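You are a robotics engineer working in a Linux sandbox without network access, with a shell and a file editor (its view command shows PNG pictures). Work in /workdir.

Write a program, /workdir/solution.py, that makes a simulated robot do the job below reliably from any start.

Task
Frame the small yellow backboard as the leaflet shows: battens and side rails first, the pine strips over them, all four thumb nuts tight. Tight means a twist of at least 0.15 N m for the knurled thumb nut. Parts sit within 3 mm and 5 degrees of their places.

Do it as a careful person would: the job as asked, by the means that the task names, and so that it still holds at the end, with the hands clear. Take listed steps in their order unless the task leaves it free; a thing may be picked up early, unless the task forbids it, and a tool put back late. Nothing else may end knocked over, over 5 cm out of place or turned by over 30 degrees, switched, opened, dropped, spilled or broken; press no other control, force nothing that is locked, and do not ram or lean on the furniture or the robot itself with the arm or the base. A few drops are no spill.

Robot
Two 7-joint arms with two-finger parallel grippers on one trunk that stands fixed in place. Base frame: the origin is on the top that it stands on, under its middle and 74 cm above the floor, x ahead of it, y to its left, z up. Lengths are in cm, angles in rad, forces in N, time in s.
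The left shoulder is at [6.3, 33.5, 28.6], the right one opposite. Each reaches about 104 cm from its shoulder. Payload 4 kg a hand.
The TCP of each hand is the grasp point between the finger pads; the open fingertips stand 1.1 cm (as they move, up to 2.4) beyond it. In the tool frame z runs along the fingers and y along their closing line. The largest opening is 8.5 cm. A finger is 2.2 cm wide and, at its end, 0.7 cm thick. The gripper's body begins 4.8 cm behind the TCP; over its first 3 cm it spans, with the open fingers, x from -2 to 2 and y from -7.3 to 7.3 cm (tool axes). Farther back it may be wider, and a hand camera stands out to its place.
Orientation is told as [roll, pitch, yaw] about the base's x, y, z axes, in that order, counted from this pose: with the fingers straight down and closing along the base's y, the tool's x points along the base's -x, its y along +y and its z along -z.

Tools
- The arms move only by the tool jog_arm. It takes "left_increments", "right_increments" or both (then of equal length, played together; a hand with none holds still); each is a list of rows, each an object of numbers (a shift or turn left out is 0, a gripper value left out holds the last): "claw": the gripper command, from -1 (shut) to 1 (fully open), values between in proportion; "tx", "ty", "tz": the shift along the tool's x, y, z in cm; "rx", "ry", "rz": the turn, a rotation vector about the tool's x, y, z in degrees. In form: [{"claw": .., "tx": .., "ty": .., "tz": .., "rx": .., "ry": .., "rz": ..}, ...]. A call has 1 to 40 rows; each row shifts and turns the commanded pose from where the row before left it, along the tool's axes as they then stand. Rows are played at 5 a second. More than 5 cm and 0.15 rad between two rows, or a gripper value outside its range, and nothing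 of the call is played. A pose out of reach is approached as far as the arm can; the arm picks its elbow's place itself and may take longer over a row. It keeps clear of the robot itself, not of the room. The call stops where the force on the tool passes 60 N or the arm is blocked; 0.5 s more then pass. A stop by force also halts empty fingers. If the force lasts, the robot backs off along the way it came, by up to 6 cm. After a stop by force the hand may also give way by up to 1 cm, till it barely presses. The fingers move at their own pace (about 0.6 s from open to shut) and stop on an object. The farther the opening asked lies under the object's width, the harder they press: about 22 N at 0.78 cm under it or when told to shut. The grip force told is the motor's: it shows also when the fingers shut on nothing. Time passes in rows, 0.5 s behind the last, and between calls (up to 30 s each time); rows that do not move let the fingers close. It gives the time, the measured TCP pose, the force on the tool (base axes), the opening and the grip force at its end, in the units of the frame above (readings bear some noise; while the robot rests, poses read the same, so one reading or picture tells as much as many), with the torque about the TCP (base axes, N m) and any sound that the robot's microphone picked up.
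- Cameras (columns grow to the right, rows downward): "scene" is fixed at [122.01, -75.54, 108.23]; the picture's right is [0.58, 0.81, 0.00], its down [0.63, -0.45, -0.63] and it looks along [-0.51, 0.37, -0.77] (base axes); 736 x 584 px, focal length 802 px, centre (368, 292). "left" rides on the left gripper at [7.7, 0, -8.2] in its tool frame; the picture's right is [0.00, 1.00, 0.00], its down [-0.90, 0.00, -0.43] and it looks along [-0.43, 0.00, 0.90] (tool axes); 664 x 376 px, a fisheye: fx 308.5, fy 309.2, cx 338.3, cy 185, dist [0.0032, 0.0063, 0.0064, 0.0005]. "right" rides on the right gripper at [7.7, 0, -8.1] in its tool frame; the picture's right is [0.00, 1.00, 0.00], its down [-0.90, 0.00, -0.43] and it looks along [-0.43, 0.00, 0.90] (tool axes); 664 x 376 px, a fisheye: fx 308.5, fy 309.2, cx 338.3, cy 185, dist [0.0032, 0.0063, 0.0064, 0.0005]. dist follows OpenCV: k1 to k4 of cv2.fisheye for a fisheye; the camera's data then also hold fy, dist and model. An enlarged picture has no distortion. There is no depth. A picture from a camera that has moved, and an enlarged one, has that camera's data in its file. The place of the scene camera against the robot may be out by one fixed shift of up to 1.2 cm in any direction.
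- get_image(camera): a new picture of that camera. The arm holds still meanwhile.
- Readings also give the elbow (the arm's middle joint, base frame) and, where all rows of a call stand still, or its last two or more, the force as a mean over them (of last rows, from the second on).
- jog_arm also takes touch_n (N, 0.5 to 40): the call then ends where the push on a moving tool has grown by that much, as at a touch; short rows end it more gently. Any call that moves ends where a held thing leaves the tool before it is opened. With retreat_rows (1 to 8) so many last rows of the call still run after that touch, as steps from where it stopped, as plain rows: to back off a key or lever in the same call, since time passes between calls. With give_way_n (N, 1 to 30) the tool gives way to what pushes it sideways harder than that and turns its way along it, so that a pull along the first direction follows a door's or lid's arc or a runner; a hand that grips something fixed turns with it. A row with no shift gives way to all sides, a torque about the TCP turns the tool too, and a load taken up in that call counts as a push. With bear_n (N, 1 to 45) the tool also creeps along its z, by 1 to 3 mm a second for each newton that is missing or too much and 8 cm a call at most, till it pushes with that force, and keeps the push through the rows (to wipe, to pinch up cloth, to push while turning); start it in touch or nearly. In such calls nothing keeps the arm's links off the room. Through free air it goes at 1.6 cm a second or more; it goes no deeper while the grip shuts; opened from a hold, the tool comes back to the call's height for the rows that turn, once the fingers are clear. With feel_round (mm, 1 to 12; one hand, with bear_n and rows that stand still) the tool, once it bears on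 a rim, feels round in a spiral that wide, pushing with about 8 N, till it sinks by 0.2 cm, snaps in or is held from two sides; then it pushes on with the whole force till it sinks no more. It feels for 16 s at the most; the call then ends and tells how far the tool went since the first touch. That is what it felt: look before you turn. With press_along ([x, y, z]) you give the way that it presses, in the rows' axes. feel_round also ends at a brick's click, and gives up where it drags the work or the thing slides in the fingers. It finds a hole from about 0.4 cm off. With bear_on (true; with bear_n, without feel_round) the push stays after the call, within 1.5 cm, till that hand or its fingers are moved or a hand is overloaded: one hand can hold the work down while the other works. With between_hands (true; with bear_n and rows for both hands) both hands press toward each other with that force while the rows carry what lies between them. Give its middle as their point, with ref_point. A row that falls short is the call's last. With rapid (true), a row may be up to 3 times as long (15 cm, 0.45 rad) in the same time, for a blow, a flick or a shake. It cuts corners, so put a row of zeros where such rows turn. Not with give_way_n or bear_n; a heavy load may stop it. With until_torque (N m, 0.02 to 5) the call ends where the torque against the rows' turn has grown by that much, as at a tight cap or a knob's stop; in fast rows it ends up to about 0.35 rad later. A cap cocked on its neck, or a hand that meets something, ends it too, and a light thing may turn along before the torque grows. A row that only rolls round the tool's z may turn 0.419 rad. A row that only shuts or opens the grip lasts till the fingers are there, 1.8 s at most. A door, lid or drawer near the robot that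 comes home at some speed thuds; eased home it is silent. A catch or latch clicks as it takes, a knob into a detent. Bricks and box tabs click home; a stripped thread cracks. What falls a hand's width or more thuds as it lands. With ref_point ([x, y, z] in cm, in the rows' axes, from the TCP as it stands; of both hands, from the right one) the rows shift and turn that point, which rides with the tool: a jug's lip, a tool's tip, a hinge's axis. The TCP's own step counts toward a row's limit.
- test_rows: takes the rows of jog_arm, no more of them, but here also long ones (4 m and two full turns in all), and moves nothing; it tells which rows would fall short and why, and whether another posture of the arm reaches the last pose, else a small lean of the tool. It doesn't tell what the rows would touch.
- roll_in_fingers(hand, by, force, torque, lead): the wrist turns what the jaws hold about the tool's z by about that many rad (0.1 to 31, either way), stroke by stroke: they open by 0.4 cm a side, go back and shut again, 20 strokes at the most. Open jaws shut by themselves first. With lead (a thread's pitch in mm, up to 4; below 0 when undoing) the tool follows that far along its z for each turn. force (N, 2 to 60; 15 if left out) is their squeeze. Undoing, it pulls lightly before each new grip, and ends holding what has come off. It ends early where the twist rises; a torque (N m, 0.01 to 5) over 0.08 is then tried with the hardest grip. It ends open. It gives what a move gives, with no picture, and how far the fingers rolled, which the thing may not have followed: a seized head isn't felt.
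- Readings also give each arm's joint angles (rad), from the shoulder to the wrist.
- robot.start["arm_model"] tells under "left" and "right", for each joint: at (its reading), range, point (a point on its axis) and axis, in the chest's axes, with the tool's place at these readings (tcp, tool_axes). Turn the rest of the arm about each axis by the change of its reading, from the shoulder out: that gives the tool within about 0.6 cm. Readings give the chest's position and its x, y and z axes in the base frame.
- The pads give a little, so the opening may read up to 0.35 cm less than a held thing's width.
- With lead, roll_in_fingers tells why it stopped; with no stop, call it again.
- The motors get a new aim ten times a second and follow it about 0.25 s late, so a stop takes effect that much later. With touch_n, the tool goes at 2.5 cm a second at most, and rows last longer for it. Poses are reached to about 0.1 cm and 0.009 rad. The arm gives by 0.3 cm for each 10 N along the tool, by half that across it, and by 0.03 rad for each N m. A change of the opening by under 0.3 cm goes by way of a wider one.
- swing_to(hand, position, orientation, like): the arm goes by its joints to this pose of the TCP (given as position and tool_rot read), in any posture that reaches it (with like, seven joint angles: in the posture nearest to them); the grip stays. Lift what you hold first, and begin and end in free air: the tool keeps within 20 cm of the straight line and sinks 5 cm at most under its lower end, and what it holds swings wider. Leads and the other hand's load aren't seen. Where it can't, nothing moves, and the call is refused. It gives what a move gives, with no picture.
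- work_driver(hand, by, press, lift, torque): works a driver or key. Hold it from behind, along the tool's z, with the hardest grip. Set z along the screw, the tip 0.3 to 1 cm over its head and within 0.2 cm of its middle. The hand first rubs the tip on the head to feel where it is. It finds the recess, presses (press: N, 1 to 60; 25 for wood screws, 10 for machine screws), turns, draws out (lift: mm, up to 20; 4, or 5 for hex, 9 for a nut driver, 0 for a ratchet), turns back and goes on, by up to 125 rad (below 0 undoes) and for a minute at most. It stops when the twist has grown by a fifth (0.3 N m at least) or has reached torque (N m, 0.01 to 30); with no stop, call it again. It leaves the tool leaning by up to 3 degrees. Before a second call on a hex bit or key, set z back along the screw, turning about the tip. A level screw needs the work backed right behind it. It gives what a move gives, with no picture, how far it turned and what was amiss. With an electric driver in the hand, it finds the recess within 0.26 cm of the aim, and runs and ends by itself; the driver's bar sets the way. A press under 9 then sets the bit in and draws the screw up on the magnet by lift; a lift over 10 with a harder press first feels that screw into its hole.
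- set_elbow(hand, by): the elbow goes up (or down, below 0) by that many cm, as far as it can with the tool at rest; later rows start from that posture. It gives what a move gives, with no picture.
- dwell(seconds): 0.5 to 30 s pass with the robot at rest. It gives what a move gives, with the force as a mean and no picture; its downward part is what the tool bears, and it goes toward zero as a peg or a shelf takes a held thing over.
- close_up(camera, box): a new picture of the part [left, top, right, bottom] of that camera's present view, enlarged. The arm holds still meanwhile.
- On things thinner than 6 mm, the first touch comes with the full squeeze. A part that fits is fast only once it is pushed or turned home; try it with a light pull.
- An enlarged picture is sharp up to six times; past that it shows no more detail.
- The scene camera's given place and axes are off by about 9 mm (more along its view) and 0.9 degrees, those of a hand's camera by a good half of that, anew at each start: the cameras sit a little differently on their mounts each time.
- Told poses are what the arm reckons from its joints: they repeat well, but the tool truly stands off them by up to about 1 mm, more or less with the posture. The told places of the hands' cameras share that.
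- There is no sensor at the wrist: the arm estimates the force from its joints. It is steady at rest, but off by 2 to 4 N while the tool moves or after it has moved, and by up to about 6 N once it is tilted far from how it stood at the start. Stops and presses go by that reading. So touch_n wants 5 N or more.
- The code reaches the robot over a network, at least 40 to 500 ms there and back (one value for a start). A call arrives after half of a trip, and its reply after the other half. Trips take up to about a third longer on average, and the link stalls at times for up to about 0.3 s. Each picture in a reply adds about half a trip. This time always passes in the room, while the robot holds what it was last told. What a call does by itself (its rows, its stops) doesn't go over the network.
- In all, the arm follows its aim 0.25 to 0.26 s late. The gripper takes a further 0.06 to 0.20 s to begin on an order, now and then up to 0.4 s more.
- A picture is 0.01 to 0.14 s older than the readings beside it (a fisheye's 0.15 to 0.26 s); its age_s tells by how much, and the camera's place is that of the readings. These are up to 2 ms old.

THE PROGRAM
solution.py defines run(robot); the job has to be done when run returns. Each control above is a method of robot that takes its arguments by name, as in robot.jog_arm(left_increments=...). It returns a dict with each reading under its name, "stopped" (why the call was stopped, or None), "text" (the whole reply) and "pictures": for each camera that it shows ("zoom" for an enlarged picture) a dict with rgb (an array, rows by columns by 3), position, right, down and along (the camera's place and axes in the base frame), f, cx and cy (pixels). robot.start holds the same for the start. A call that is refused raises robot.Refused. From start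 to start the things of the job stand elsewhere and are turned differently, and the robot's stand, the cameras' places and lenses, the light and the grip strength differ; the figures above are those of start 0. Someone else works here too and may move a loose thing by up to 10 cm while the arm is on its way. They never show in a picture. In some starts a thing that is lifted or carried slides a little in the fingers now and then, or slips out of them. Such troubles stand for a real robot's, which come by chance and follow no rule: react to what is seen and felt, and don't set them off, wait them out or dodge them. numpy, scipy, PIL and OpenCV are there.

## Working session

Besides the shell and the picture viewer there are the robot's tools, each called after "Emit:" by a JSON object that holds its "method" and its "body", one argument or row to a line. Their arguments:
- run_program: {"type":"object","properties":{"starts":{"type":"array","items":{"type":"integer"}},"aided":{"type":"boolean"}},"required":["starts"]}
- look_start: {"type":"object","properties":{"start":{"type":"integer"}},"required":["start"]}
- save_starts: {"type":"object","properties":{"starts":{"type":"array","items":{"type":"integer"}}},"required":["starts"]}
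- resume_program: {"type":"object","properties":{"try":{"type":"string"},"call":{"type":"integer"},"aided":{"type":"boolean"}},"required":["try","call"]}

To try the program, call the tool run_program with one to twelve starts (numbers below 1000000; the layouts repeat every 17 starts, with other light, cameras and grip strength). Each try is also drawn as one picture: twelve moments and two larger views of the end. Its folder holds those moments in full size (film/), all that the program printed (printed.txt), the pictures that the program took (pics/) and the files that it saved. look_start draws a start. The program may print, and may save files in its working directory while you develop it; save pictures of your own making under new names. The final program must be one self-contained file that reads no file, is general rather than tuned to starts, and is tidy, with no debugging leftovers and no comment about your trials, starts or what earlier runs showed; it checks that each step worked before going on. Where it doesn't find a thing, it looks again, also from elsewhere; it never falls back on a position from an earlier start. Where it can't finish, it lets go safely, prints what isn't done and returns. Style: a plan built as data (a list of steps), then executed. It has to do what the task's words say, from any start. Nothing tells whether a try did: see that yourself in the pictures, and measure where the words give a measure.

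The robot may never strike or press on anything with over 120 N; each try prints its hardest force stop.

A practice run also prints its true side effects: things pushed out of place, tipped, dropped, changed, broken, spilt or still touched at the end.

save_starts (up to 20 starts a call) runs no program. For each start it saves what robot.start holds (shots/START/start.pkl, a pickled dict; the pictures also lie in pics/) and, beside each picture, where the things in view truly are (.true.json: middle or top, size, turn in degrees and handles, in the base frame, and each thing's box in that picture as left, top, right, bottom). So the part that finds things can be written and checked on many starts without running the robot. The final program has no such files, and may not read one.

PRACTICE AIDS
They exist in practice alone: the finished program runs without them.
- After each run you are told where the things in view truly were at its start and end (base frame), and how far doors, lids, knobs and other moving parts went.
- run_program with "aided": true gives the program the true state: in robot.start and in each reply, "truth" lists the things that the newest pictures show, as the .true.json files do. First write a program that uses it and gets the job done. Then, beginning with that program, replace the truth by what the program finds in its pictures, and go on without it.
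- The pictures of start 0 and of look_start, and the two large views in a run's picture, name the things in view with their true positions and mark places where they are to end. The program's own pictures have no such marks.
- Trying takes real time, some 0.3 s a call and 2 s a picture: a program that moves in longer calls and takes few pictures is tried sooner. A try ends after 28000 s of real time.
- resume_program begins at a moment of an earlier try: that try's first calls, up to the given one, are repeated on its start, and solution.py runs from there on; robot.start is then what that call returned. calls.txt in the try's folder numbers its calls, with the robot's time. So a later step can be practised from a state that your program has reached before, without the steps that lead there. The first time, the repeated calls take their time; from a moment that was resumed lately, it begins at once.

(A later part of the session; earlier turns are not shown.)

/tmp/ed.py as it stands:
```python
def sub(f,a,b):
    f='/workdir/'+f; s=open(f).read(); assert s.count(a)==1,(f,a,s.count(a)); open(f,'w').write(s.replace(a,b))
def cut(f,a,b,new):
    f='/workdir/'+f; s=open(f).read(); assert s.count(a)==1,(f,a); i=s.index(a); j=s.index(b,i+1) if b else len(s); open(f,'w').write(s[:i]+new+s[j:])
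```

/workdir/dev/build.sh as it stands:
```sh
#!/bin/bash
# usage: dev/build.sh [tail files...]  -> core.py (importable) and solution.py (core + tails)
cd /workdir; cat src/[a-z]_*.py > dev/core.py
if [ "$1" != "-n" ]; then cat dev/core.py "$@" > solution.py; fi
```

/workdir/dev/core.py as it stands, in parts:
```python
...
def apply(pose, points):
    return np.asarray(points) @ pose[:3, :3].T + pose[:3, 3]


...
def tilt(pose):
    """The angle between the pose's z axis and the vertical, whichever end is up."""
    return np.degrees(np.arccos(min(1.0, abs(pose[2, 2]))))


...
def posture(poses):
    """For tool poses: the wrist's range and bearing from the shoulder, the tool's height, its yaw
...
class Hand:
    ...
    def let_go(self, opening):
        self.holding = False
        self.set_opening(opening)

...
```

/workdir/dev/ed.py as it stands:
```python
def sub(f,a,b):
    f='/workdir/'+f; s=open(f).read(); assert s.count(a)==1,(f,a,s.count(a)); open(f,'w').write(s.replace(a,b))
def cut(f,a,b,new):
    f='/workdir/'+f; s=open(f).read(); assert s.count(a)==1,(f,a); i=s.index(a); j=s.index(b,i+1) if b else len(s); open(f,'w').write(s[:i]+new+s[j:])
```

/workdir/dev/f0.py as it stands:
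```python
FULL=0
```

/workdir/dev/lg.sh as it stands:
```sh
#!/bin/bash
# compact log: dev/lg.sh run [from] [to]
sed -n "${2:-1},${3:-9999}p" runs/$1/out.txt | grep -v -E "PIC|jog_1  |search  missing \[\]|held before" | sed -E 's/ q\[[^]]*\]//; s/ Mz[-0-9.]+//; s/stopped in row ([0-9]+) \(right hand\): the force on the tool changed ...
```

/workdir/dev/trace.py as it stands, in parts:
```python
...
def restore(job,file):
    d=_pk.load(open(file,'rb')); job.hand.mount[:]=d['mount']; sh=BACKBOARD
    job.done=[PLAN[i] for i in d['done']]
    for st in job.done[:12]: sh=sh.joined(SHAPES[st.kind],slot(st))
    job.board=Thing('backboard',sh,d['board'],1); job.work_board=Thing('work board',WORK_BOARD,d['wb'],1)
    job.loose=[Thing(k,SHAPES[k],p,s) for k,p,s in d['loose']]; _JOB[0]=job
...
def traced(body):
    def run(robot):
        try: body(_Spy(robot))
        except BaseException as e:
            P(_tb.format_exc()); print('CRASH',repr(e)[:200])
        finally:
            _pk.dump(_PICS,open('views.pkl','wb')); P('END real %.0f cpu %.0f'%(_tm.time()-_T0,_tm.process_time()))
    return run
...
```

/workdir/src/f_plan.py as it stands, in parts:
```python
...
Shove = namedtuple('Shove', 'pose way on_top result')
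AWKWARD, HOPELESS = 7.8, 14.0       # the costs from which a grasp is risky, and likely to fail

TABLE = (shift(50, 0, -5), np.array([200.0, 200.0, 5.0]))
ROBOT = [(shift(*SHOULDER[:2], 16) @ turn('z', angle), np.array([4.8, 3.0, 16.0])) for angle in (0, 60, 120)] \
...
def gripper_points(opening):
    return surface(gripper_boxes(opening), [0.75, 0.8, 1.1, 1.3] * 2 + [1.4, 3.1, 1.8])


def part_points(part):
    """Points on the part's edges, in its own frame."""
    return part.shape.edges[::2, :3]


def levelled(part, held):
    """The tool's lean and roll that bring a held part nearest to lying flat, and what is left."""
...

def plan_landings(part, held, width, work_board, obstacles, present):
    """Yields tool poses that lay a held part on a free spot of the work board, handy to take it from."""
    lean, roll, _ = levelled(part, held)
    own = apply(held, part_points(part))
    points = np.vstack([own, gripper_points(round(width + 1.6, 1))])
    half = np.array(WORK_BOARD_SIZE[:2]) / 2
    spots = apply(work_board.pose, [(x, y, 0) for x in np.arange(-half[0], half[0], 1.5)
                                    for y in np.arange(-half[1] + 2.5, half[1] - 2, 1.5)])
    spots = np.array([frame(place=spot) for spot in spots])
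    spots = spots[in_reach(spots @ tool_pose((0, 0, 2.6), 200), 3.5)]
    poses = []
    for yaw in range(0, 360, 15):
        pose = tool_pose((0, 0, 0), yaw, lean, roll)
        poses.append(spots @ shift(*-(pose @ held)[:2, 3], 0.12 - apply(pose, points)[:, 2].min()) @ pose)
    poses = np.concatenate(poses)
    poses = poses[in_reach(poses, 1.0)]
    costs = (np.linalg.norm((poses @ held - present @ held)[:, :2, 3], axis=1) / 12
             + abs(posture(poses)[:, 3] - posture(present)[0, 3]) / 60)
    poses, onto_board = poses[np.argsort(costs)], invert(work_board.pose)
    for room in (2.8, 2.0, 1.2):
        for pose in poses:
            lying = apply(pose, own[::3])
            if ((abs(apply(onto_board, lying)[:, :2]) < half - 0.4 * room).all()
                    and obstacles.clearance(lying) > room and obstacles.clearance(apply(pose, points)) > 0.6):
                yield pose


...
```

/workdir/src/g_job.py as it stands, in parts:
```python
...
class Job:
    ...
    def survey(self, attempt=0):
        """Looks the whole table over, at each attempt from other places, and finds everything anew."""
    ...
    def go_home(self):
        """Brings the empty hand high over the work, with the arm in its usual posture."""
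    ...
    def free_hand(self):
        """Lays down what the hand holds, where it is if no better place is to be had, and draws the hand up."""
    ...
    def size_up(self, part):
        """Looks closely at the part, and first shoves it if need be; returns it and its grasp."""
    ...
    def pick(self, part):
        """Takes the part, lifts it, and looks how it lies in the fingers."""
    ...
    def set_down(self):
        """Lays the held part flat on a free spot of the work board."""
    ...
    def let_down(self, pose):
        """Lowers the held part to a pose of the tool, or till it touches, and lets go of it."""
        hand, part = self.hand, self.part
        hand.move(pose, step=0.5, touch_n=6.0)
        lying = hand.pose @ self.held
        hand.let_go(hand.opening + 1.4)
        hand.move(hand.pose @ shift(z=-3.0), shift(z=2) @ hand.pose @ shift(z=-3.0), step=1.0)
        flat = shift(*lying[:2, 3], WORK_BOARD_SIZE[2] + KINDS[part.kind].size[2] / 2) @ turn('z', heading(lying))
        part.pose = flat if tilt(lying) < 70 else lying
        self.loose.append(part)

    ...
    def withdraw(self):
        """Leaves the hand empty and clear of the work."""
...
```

```bash
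cd /workdir; W=200 dev/lg.sh 024_start1006 255 292 | grep -v '^  [a-z]'; echo ....; for r in 303:'met something' 301:'missed the' 300:'askew' 1006:'has shifted'; do f=024_start${r%%:*}; n=$(grep -n "${r#*:}" runs/$f/out.txt | head -1 | cut -d: -f1); echo "--- $f"; W=200 dev/lg.sh $f $((n-13)) $((n+1)); done
```

```text
#173 jog_8  [30.03,-12.5,6.85] yaw90.1 l-0.0 r44.7 d50 F[0.,-1.,-1.] o1.80 t309 
#174 jog_8 {'touch_n': 6.0} [30.03,-12.51,4.32] yaw90.1 l-0.2 r45.1 d50 F[-2.,-1.,0.] o1.80 t311 
#175 jog_2  [30.02,-12.47,4.32] yaw89.8 l-0.2 r45.0 d50 F[-2.,-1.,0.] o3.16 t312 
#176 jog_6  [32.19,-12.55,8.43] yaw89.8 l-0.2 r45.0 d52 F[-1.,0.,0.] o3.16 t314 
 set down side rail[28.36,-12.54,1.8] h90.2 T0 s0.75
 grasp side rail[28.36,-12.54,1.8] h90.2 T0 s0.75 -> c0.0 [28.36,-12.54,3.55] yaw90.2 l-0.0 r0.0 d31 o4.2 skew0 x-0.0
#178 jog_8  [28.4,-12.5,16.59] yaw90.1 l-0.0 r0.0 d36 F[-1.,-1.,-1.] o8.52 t316 
 recheck side rail[28.36,-12.54,1.8] h90.2 T0 s0.00
 search side rail[27.26,-12.35,1.53] h90.0 T90 s0.86 missing []
 grasp side rail[27.26,-12.35,1.53] h90.0 T90 s0.86 -> c7.6 [27.24,-12.45,3.88] yaw90.0 l-2.5 r-0.5 d29 o3.6 skew0 x0.0
#182 jog_4  [27.2,-12.44,6.81] yaw90.2 l-2.4 r-0.4 d30 F[0.,-1.,-1.] o3.64 t321 
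#183 jog_7 {'touch_n': 9.0} [27.16,-12.42,3.9] yaw90.2 l-2.5 r-0.4 d29 F[1.,-1.,-1.] o3.64 t323 
#184 jog_2  [27.15,-12.44,3.89] yaw90.2 l-2.8 r-0.6 d29 F[2.,-1.,-1.] o1.80 t324 
#185 jog_8  [27.17,-12.43,5.44] yaw90.1 l-2.9 r-0.7 d29 F[0.,0.,-1.] o1.80 t326 
#186 jog_6  [27.19,-12.46,8.28] yaw90.2 l-2.9 r-0.7 d30 F[-1.,0.,-1.] o1.80 t328 
 held [0.03,-0.08,2.37] rot[-89.9,-0.1,0.2] UNSEEN handy=False
 way clear
#190 jog_40  [55.09,-17.38,11.41] yaw261.6 l0.2 r-42.6 d71 F[-1.,-1.,0.] o1.80 t339 
#191 jog_17  [55.1,-17.45,11.43] yaw262.1 l0.1 r-42.6 d71 F[0.,-1.,0.] o1.80 t340 
 !! set_down the arm fell short
 !! carry_out the arm fell short
=== STEP 2 fit side rail attempt 2 after call 191
#193 jog_14  [56.86,-29.26,6.97] yaw179.9 l0.3 r-44.9 d54 F[-1.,0.,-1.] o1.80 t343 
#194 jog_8 {'touch_n': 6.0} [56.78,-29.27,4.38] yaw179.9 l0.3 r-44.9 d54 F[-1.,0.,-1.] o1.80 t345 
#195 jog_2  [56.79,-29.27,4.37] yaw179.9 l0.3 r-44.9 d54 F[-1.,0.,0.] o3.16 t347 
#196 jog_6  [56.77,-31.46,8.49] yaw179.8 l-0.0 r-45.0 d55 F[-2.,-2.,0.] o3.16 t348 
 set down side rail[56.82,-27.54,1.8] h179.7 T0 s0.86
#197 jog_15  [51.91,-25.99,29.99] yaw89.9 l0.2 r-0.4 d56 F[-1.,-2.,-1.] o8.52 t352 
#198 swin {'position': [52, -26, 30], 'orientation': [0, 0, 1.5707963267948966], 'like': [0.15, 0.45, 0, 1.4, 0, 1.3, -1.7]} [51.95,-25.97,30.] yaw89.9 l-0.2 r0.1 d57 F[0.,-2.,-2.] o8.52 t355 
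#199 jog_4  [51.98,-13.84,26.56] yaw89.8 l0.2 r-0.3 d58 F[-2.,-1.,0.] o8.52 t357 
 overlook backboard[51.9,-12.49,1.71] h-0.5 T0 s0.84
....
--- 024_start303
 overlook backboard[53.49,-13.16,1.81] h-0.3 T0 s0.74
 SIGHT batten[53.42,-21.94,2.73] h-0.4 T1 s0.92 gap0.05 err[-0.03,0.02,0.02,-0.01,0.,0.]
=== STEP 2 fit side rail attempt 0 after call 75
 way clear
 grasp side rail[28.97,-17.58,1.77] h89.6 T0 s0.92 -> c0.2 [28.97,-17.58,3.52] yaw269.6 l0.0 r-0.0 d28 o4.2 skew0 x0.0
#77 jog_14  [29.,-17.58,16.55] yaw269.9 l-0.3 r0.2 d34 F[0.,-2.,1.] o8.53 t151 
 recheck short strip[23.48,-17.55,1.51] h89.6 T0 s0.90; side rail[28.99,-17.61,1.77] h89.6 T0 s0.83
 grasp side rail[28.99,-17.61,1.77] h89.6 T0 s0.83 -> c0.0 [28.99,-17.61,3.52] yaw269.6 l0.0 r0.0 d28 o4.2 skew0 x0.0
#81 jog_4  [28.93,-17.67,6.53] yaw269.7 l-0.0 r-0.3 d29 F[1.,0.,-1.] o4.15 t155 
#82 jog_8 {'touch_n': 9.0} [28.97,-17.64,4.92] yaw269.7 l-0.0 r-0.2 d29 F[0.,0.,1.] o4.15 t157 TOUCH6
 !! pick the fingers met something on the way to the side rail
 !! carry_out the fingers met something on the way to the side rail
--- 024_start301
 SIGHT short strip[55.16,-27.08,4.13] h178.5 T0 s0.93 gap-0.08 err[-0.05,0.02,-0.08,0.,0.,0.]
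=== STEP 5 fit short strip attempt 0 after call 143
 way clear
 grasp short strip[81.86,-17.14,1.41] h90.0 T0 s0.96 -> c4.2 [81.44,-17.14,3.77] yaw90.0 l0.1 r-10.0 d72 o4.2 skew0 x0.0
#145 jog_14  [79.53,-17.1,16.52] yaw90.3 l-0.2 r-9.9 d72 F[0.,0.,0.] o8.52 t305 
 recheck short strip[81.85,-17.14,1.42] h90.0 T0 s0.92
 grasp short strip[81.85,-17.14,1.42] h90.0 T0 s0.92 -> c4.0 [81.43,-17.13,3.79] yaw90.0 l0.0 r-10.0 d72 o4.2 skew0 x0.0
#149 jog_4  [81.,-17.18,6.84] yaw90.3 l-0.0 r-10.2 d72 F[0.,0.,1.] o4.25 t310 
#150 jog_8 {'touch_n': 9.0} [81.33,-17.13,3.75] yaw90.3 l-0.0 r-10.2 d72 F[-1.,-1.,1.] o4.25 t312 
#151 jog_2  [81.53,-17.01,4.3] yaw90.0 l-0.0 r-10.2 d72 F[-1.,0.,4.] o0.00 t314 
 !! pick the fingers missed the short strip
 !! carry_out the fingers missed the short strip
--- 024_start300
 grasp short strip[85.57,-21.63,1.44] h93.4 T0 s0.92 -> c6.2 [85.,-22.58,3.92] yaw273.4 l40.0 r15.0 d73 o4.2 skew-10 x-0.8
#206 jog_4  [84.48,-22.56,6.83] yaw273.3 l39.9 r15.2 d72 F[0.,-2.,1.] o4.21 t356 
#207 jog_7 {'touch_n': 9.0} [84.91,-22.5,3.93] yaw273.3 l40.1 r15.2 d73 F[0.,-1.,0.] o4.21 t359 
#208 jog_2  [84.91,-22.49,4.01] yaw273.2 l40.1 r14.6 d73 F[-1.,-1.,2.] o2.52 t360 
#209 jog_8  [84.97,-22.51,5.44] yaw273.2 l40.1 r14.6 d73 F[0.,-1.,1.] o2.52 t362 
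#210 jog_6  [84.93,-22.55,8.42] yaw273.2 l40.0 r14.6 d73 F[2.,0.,0.] o2.52 t364 
 held [-0.84,-0.1,2.63] rot[2.8,-39.7,-6.7] s0.88 handy=False
#213 jog_11 {'touch_n': 6.0} [85.02,-22.47,4.04] yaw273.2 l40.1 r14.5 d73 F[0.,-1.,2.] o2.52 t369 
#214 jog_2  [85.02,-22.47,4.03] yaw273.2 l40.1 r14.5 d73 F[0.,-1.,2.] o3.95 t370 
#215 jog_8  [84.31,-24.35,8.34] yaw273.2 l40.0 r14.6 d72 F[0.,0.,2.] o3.95 t373 
 !! pick the short strip sits askew in the fingers
 !! carry_out the short strip sits askew in the fingers
--- 024_start1006
#1178 jog_8 {'touch_n': 9.0} [40.74,-28.55,3.38] yaw104.9 l0.1 r0.1 d36 F[2.,-3.,0.] o4.28 t1861 
#1179 jog_2  [40.74,-28.54,3.39] yaw105.4 l0.1 r0.1 d36 F[2.,-2.,0.] o2.32 t1862 
#1180 jog_8  [40.78,-28.54,4.85] yaw105.4 l0.1 r0.1 d36 F[-1.,-3.,0.] o2.32 t1865 
 held [0.08,0.02,1.92] rot[-1.4,0.1,-74.7] s0.90 handy=True
 way clear
#1183 jog_22  [37.27,-21.22,9.54] yaw179.8 l-1.2 r-0.9 d36 F[-1.,0.,-1.] o2.32 t1871 
 held [0.05,0.04,1.85] rot[-1.5,0.4,-74.7] s0.90 handy=False
 !! line_up the nut has shifted in the fingers
 !! carry_out the nut has shifted in the fingers
```

```bash
cd /workdir/dev; cat > e.py <<'EOF'
from ed import *
sub('src/f_plan.py','''    """Yields tool poses that lay a held part on a free spot of the work board, handy to take it from."""
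    lean, roll, _ = levelled(part, held)
    own = apply(held, part_points(part))
    points = np.vstack([own, gripper_points(round(width + 1.6, 1))])
''','''    """Yields tool poses that lay a held part on a free spot of the work board, handy to take it from.

    A bar that is held on its side is set firmly on an edge, from where it falls on its broad face.
    """
    lean, roll, _ = levelled(part, held)
    own, drop = apply(held, part_points(part)), -0.1 if abs(roll) > TIPPED else 0.12
    points = np.vstack([own, gripper_points(round(width + leeway(roll), 1))])
''')
sub('src/f_plan.py',"0.12 - apply(pose, points)[:, 2].min()","drop - apply(pose, points)[:, 2].min()")
sub('src/f_plan.py','''def plan_landings(''','''def leeway(roll):
    """How much wider the fingers open to let a part go; a rolled hand has little room under it."""
    return 0.6 if abs(roll) > TIPPED else 1.5


def plan_landings(''')
sub('src/f_plan.py','''likely to fail
''','''likely to fail
TIPPED = 30                         # the roll from which a bar is set down on an edge
''')
sub('src/g_job.py',"hand.let_go(hand.opening + 1.4)","hand.let_go(hand.opening + leeway(posture(pose)[0, 5]))")
EOF
python3 e.py
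cat > x6.py <<'EOF'
def _body(robot):
    t=robot.start['time_s']; f,k=min(CASES,key=lambda c:abs(c[0]-t))[1:]
    job=Job(robot); restore(job,'/workdir/runs/'+f)
    job.free_hand(); job.go_home(); job.survey(1)
    for n in range(3):
        side=[p for p in job.loose if p.kind!='nut' and tilt(p.pose)>70]
        if not side: break
        job.pick(side[0]); job.set_down(); job.size_up(job.part)
    job.withdraw(); print('tries',n)
run=traced(_body)
EOF
cd ..; grep -n 'set down' -B1 runs/024_start305/out.txt | grep -o '#[0-9]* jog\|t[0-9]*/' | tr '\n' ' '; echo;  grep -n 'set down' -B1 runs/024_start1006/out.txt | grep -o '#[0-9]* jog\|t[0-9]*/' | tr '\n' ' '; ls runs/024_start1006/state* | head; W=150 dev/lg.sh 024_start305 58 66;  W=150 dev/lg.sh 024_start1006 133 142
```

```text
#91 jog t184/ #108 jog t210/ #125 jog t234/ #142 jog t259/ #159 jog t285/ #176 jog t311/ #258 jog t459/ #275 jog t485/ #292 jog t511/ #309 jog t537/ #326 jog t562/ #343 jog t590/ #394 jog t686/ #411 jog t712/ #428 jog t739/ #445 jog t766/ #462 jog t793/ #479 jog t820/ #678 jog t1145/ #754 jog t1263/ 
#140 jog t258/ #158 jog t288/ #176 jog t314/ #196 jog t348/ #268 jog t468/ #286 jog t496/ #303 jog t520/ #320 jog t543/ #337 jog t567/ #399 jog t665/ #416 jog t690/ #433 jog t715/ #450 jog t739/ #467 jog t763/ #484 jog t788/ #534 jog t868/ #551 jog t892/ #568 jog t916/ #585 jog t940/ #602 jog t965/ #666 jog t1074/ #683 jog t1098/ #700 jog t1122/ #717 jog t1146/ #734 jog t1170/ #751 jog t1194/ #802 jog t1280/ #819 jog t1305/ #1114 jog t1769/ #1190 jog t1880/ #1277 jog t2017/ runs/024_start1006/state1035.pkl
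runs/024_start1006/state1066.pkl
runs/024_start1006/state1097.pkl
runs/024_start1006/state1127.pkl
runs/024_start1006/state1185.pkl
runs/024_start1006/state1260.pkl
runs/024_start1006/state191.pkl
runs/024_start1006/state251.pkl
runs/024_start1006/state348.pkl
runs/024_start1006/state479.pkl
 way clear
#37 jog_17  [52.02,-7.39,9.66] yaw179.8 l-0.0 r-0.7 d54 F[2.,-1.,2.] o0.00 t84 
 !! line_up the part slipped out of the fingers
 !! carry_out the part slipped out of the fingers
=== STEP 0 fit batten attempt 1 after call 38
#39 jog_2  [52.01,-7.41,9.66] yaw179.8 l-0.0 r-0.7 d54 F[2.,0.,1.] o3.40 t86 
#40 jog_6  [51.96,-7.5,14.65] yaw179.8 l-0.0 r-0.7 d55 F[1.,-2.,0.] o3.40 t88 
#41 jog_14  [52.03,-26.,30.03] yaw89.9 l0.1 r-0.1 d57 F[2.,0.,0.] o8.53 t92 
 held [-0.01,0.,1.88] rot[0.2,0.4,0.1] s0.95 handy=True
 way clear
#89 jog_26  [40.37,-13.06,9.53] yaw114.7 l-0.4 r0.5 d42 F[-2.,0.,0.] o0.00 t165 stopped in row 24 (right hand): the held thing left the tool; the comm
 !! line_up the part slipped out of the fingers
 !! carry_out the part slipped out of the fingers
=== STEP 2 fit side rail attempt 1 after call 89
#90 jog_2  [40.37,-13.05,9.53] yaw114.8 l-0.4 r0.5 d42 F[-2.,0.,0.] o3.40 t166 
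#91 jog_6  [40.44,-13.01,14.54] yaw114.8 l-0.4 r0.5 d44 F[-1.,0.,-1.] o3.40 t168 
#92 jog_8  [51.92,-26.07,30.02] yaw89.9 l-0.1 r-0.1 d57 F[-1.,-1.,0.] o8.52 t170 
#93 swin {'position': [52, -26, 30], 'orientation': [0, 0, 1.5707963267948966], 'like': [0.15, 0.45, 0, 1.4, 0, 1.3, -1.7]} [52.03,-26.05,29.99] yaw90
```

```bash
cd /workdir; sed -i '1i CASES=[(84,"024_start305/state38.pkl",0),(165,"024_start1006/state89.pkl",2),(210,"024_start305/state38.pkl",0),(288,"024_start1006/state89.pkl",2)]' dev/x6.py; dev/build.sh dev/trace.py dev/x6.py
```

```text
(no output)
```

Emit:
{"method": "resume_program", "body": {
  "try": "024_start305",
  "call": 38,
  "aided": true
}}

```text
start 305: the program ran to its end; ended at 180 s after 49 calls; force stops 0; side effects: none; picture: runs/025_start305/film.png
truly, at the start (base frame, cm): small yellow backboard middle [52.0, -12.5, 3.4], turned 0.0 degrees; yellow frame batten middle [33.0, -17.0, 1.8], turned 90.0 degrees; yellow frame batten middle [71.0, -17.0, 1.8], turned 90.0 degrees; brown side rail middle [28.8, -9.5, 1.8], turned -91.0 degrees; brown side rail middle [76.5, -17.0, 1.8], turned 90.0 degrees; short pine cover strip middle [22.0, -17.0, 1.5], turned 90.0 degrees; short pine cover strip middle [82.0, -17.0, 1.5], turned 90.0 degrees; long pine cover strip middle [16.5, -17.0, 1.5], turned 90.0 degrees; long pine cover strip middle [94.1, -23.8, 1.2], turned 110.0 degrees; knurled thumb nut middle [38.0, -35.8, 0.6], turned 153.0 degrees; knurled thumb nut middle [48.5, -28.2, 1.5], turned 0.0 degrees; knurled thumb nut middle [71.2, -35.6, 0.6], turned 126.0 degrees; knurled thumb nut middle [57.4, -34.4, 0.6], turned -17.0 degrees; picture frame leaflet middle [58.7, 15.4, 13.3],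 turned -11.0 degrees; frame work board middle [52.0, -17.0, 0.5], turned 0.0 degrees
truly, at the end (base frame, cm): small yellow backboard middle [52.0, -12.5, 3.4], turned 0.0 degrees; yellow frame batten middle [33.0, -17.0, 1.8], turned 90.0 degrees; yellow frame batten middle [68.9, -29.4, 1.8], turned 180.0 degrees; brown side rail middle [28.8, -9.5, 1.8], turned -91.0 degrees; brown side rail middle [76.5, -17.0, 1.8], turned 90.0 degrees; short pine cover strip middle [22.0, -17.0, 1.5], turned 90.0 degrees; short pine cover strip middle [82.0, -17.0, 1.5], turned 90.0 degrees; long pine cover strip middle [16.5, -17.0, 1.5], turned 90.0 degrees; long pine cover strip middle [94.1, -23.8, 1.2], turned 110.0 degrees; knurled thumb nut middle [38.0, -35.8, 0.6], turned 153.0 degrees; knurled thumb nut middle [48.5, -28.2, 1.5], turned 0.0 degrees; knurled thumb nut middle [71.2, -35.6, 0.6], turned 126.0 degrees; knurled thumb nut middle [57.4, -34.4, 0.6], turned -17.0 degrees; frame work board middle [52.0, -17.0, 0.5], turned 0.0 degrees
tries 1
```

Emit:
{"method": "resume_program", "body": {
  "try": "024_start1006",
  "call": 89,
  "aided": true
}}

```text
start 1006: the program ran to its end; ended at 252 s after 49 calls; force stops 0; side effects: none; picture: runs/026_start1006/film.png
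truly, at the start (base frame, cm): small yellow backboard middle [52.0, -12.5, 3.4], turned 0.0 degrees; yellow frame batten middle [33.0, -17.0, 1.8], turned 90.0 degrees; yellow frame batten middle [71.0, -17.0, 1.8], turned 90.0 degrees; brown side rail middle [27.5, -17.0, 1.8], turned 90.0 degrees; brown side rail middle [76.5, -17.0, 1.8], turned 90.0 degrees; short pine cover strip middle [22.0, -17.0, 1.5], turned 90.0 degrees; short pine cover strip middle [82.0, -17.0, 1.5], turned 90.0 degrees; long pine cover strip middle [15.1, -13.0, 1.5], turned 92.0 degrees; long pine cover strip middle [88.5, -13.1, 1.5], turned -79.0 degrees; knurled thumb nut middle [41.6, -33.7, 1.1], turned -163.0 degrees; knurled thumb nut middle [43.8, -27.9, 1.5], turned 119.0 degrees; knurled thumb nut middle [71.1, -36.1, 0.6], turned -172.0 degrees; knurled thumb nut middle [61.8, -34.3, 1.2], turned 0.0 degrees; picture frame leaflet middle [44.5, 16.3, 13.3], turned -1.0 degrees; frame work board middle [52.0, -17.0, 0.5], turned 0.0 degrees
truly, at the end (base frame, cm): small yellow backboard middle [52.0, -12.4, 3.4], turned 0.0 degrees; yellow frame batten middle [52.0, -21.2, 2.7], turned 0.0 degrees; yellow frame batten middle [52.1, -3.6, 2.7], turned 179.0 degrees; brown side rail middle [30.9, -13.7, 1.8], turned -75.0 degrees; brown side rail middle [76.5, -17.0, 1.8], turned 90.0 degrees; short pine cover strip middle [22.0, -17.0, 1.5], turned 90.0 degrees; short pine cover strip middle [82.0, -17.0, 1.5], turned 90.0 degrees; long pine cover strip middle [15.1, -13.0, 1.5], turned 92.0 degrees; long pine cover strip middle [88.5, -13.1, 1.5], turned -79.0 degrees; knurled thumb nut middle [41.6, -33.7, 1.1], turned -163.0 degrees; knurled thumb nut middle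 [43.8, -27.9, 1.5], turned 119.0 degrees; knurled thumb nut middle [71.1, -36.1, 0.6], turned -172.0 degrees; knurled thumb nut middle [61.8, -34.3, 1.2], turned 0.0 degrees; frame work board middle [52.0, -17.0, 0.5], turned 0.0 degrees; picture frame leaflet middle [44.5, 16.3, 13.3], turned -1.0 degrees
tries 1
```

```bash
cd /workdir; for r in 025_start305 026_start1006; do W=170 dev/lg.sh $r | grep -v '^  [a-z]' | grep -A12 '^ held' ; done
```

```text
 held [-0.09,0.,2.31] rot[89.7,0.2,0.] UNSEEN handy=False
#39 jog_17  [69.07,-28.85,6.53] yaw179.8 l-0.2 r45.0 d68 F[4.,0.,-4.] o1.81 t162 
#40 jog_8 {'touch_n': 6.0} [69.12,-28.79,3.97] yaw179.8 l-0.1 r45.1 d68 F[2.,-2.,1.] o1.81 t164 
#41 jog_2  [69.13,-28.8,3.85] yaw179.8 l-0.1 r45.1 d69 F[2.,-1.,-1.] o2.44 t165 
#42 jog_10  [69.09,-26.6,8.04] yaw179.8 l-0.0 r45.1 d69 F[1.,-1.,-2.] o2.44 t168 
 set down batten[69.02,-30.42,1.8] h179.8 T0 s0.84
 grasp batten[69.02,-30.42,1.8] h179.8 T0 s0.84 -> c0.0 [69.02,-30.42,3.55] yaw179.8 l-0.0 r0.0 d63 o4.2 skew0 x-0.0
#44 jog_8  [69.,-30.47,16.44] yaw180.2 l-0.1 r0.0 d66 F[3.,0.,1.] o8.53 t172 
 recheck nut[71.29,-35.59,0.59] h-2.0 T0 s0.89; batten[69.02,-30.42,1.8] h179.8 T0 s0.00
 search batten[68.99,-29.36,1.74] h-0.2 T0 s0.93 missing []
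 grasp batten[68.99,-29.36,1.74] h-0.2 T0 s0.93 -> c0.0 [68.99,-29.36,3.49] yaw179.8 l0.1 r-0.0 d63 o4.2 skew0 x-0.0
#48 jog_14  [52.08,-25.93,30.06] yaw89.7 l0.1 r0.0 d57 F[2.,0.,-1.] o8.53 t178 
#49 swin {'position': [52, -26, 30], 'orientation': [0, 0, 1.5707963267948966], 'like': [0.15, 0.45, 0, 1.4, 0, 1.3, -1.7]} [52.,-25.98,29.91] yaw89.9 l0.1 r0.0 d57 F[2.,
 held [-0.02,0.01,2.35] rot[89.8,0.1,0.1] UNSEEN handy=False
#39 jog_14  [31.49,-13.62,6.31] yaw105.1 l-0.0 r45.3 d53 F[-1.,-1.,0.] o1.80 t237 
#40 jog_7 {'touch_n': 6.0} [31.46,-13.63,4.] yaw105.1 l-0.1 r45.0 d53 F[-1.,-1.,4.] o1.80 t239 
#41 jog_2  [31.47,-13.62,4.] yaw105.1 l-0.1 r45.1 d53 F[-1.,-1.,-1.] o2.36 t240 
#42 jog_9  [33.53,-13.13,7.98] yaw105.1 l-0.1 r45.0 d55 F[0.,1.,0.] o2.36 t243 
 set down side rail[29.85,-14.04,1.8] h104.9 T0 s0.92
 grasp side rail[29.85,-14.04,1.8] h104.9 T0 s0.92 -> c0.0 [29.85,-14.04,3.55] yaw104.9 l-0.0 r0.0 d31 o4.2 skew0 x0.0
#44 jog_8  [29.79,-13.99,16.6] yaw104.6 l-0.4 r0.0 d36 F[0.,-1.,-1.] o8.52 t246 
 recheck side rail[29.85,-14.04,1.8] h104.9 T0 s0.00
 search side rail[30.86,-13.7,1.71] h105.1 T0 s0.87 missing []
 grasp side rail[30.86,-13.7,1.71] h105.1 T0 s0.87 -> c0.0 [30.86,-13.7,3.46] yaw105.1 l0.0 r0.0 d32 o4.2 skew0 x0.0
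#48 jog_9  [51.99,-25.96,30.16] yaw90.2 l-0.0 r-0.2 d57 F[-1.,-2.,0.] o8.52 t250 
#49 swin {'position': [52, -26, 30], 'orientation': [0, 0, 1.5707963267948966], 'like': [0.15, 0.45, 0, 1.4, 0, 1.3, -1.7]} [51.98,-25.98,29.98] yaw90.3 l0.2 r0.2 d57 F[-
```

```bash
cd /workdir; dev/build.sh dev/trace.py dev/f0.py dev/x3.py
```

```text
(no output)
```

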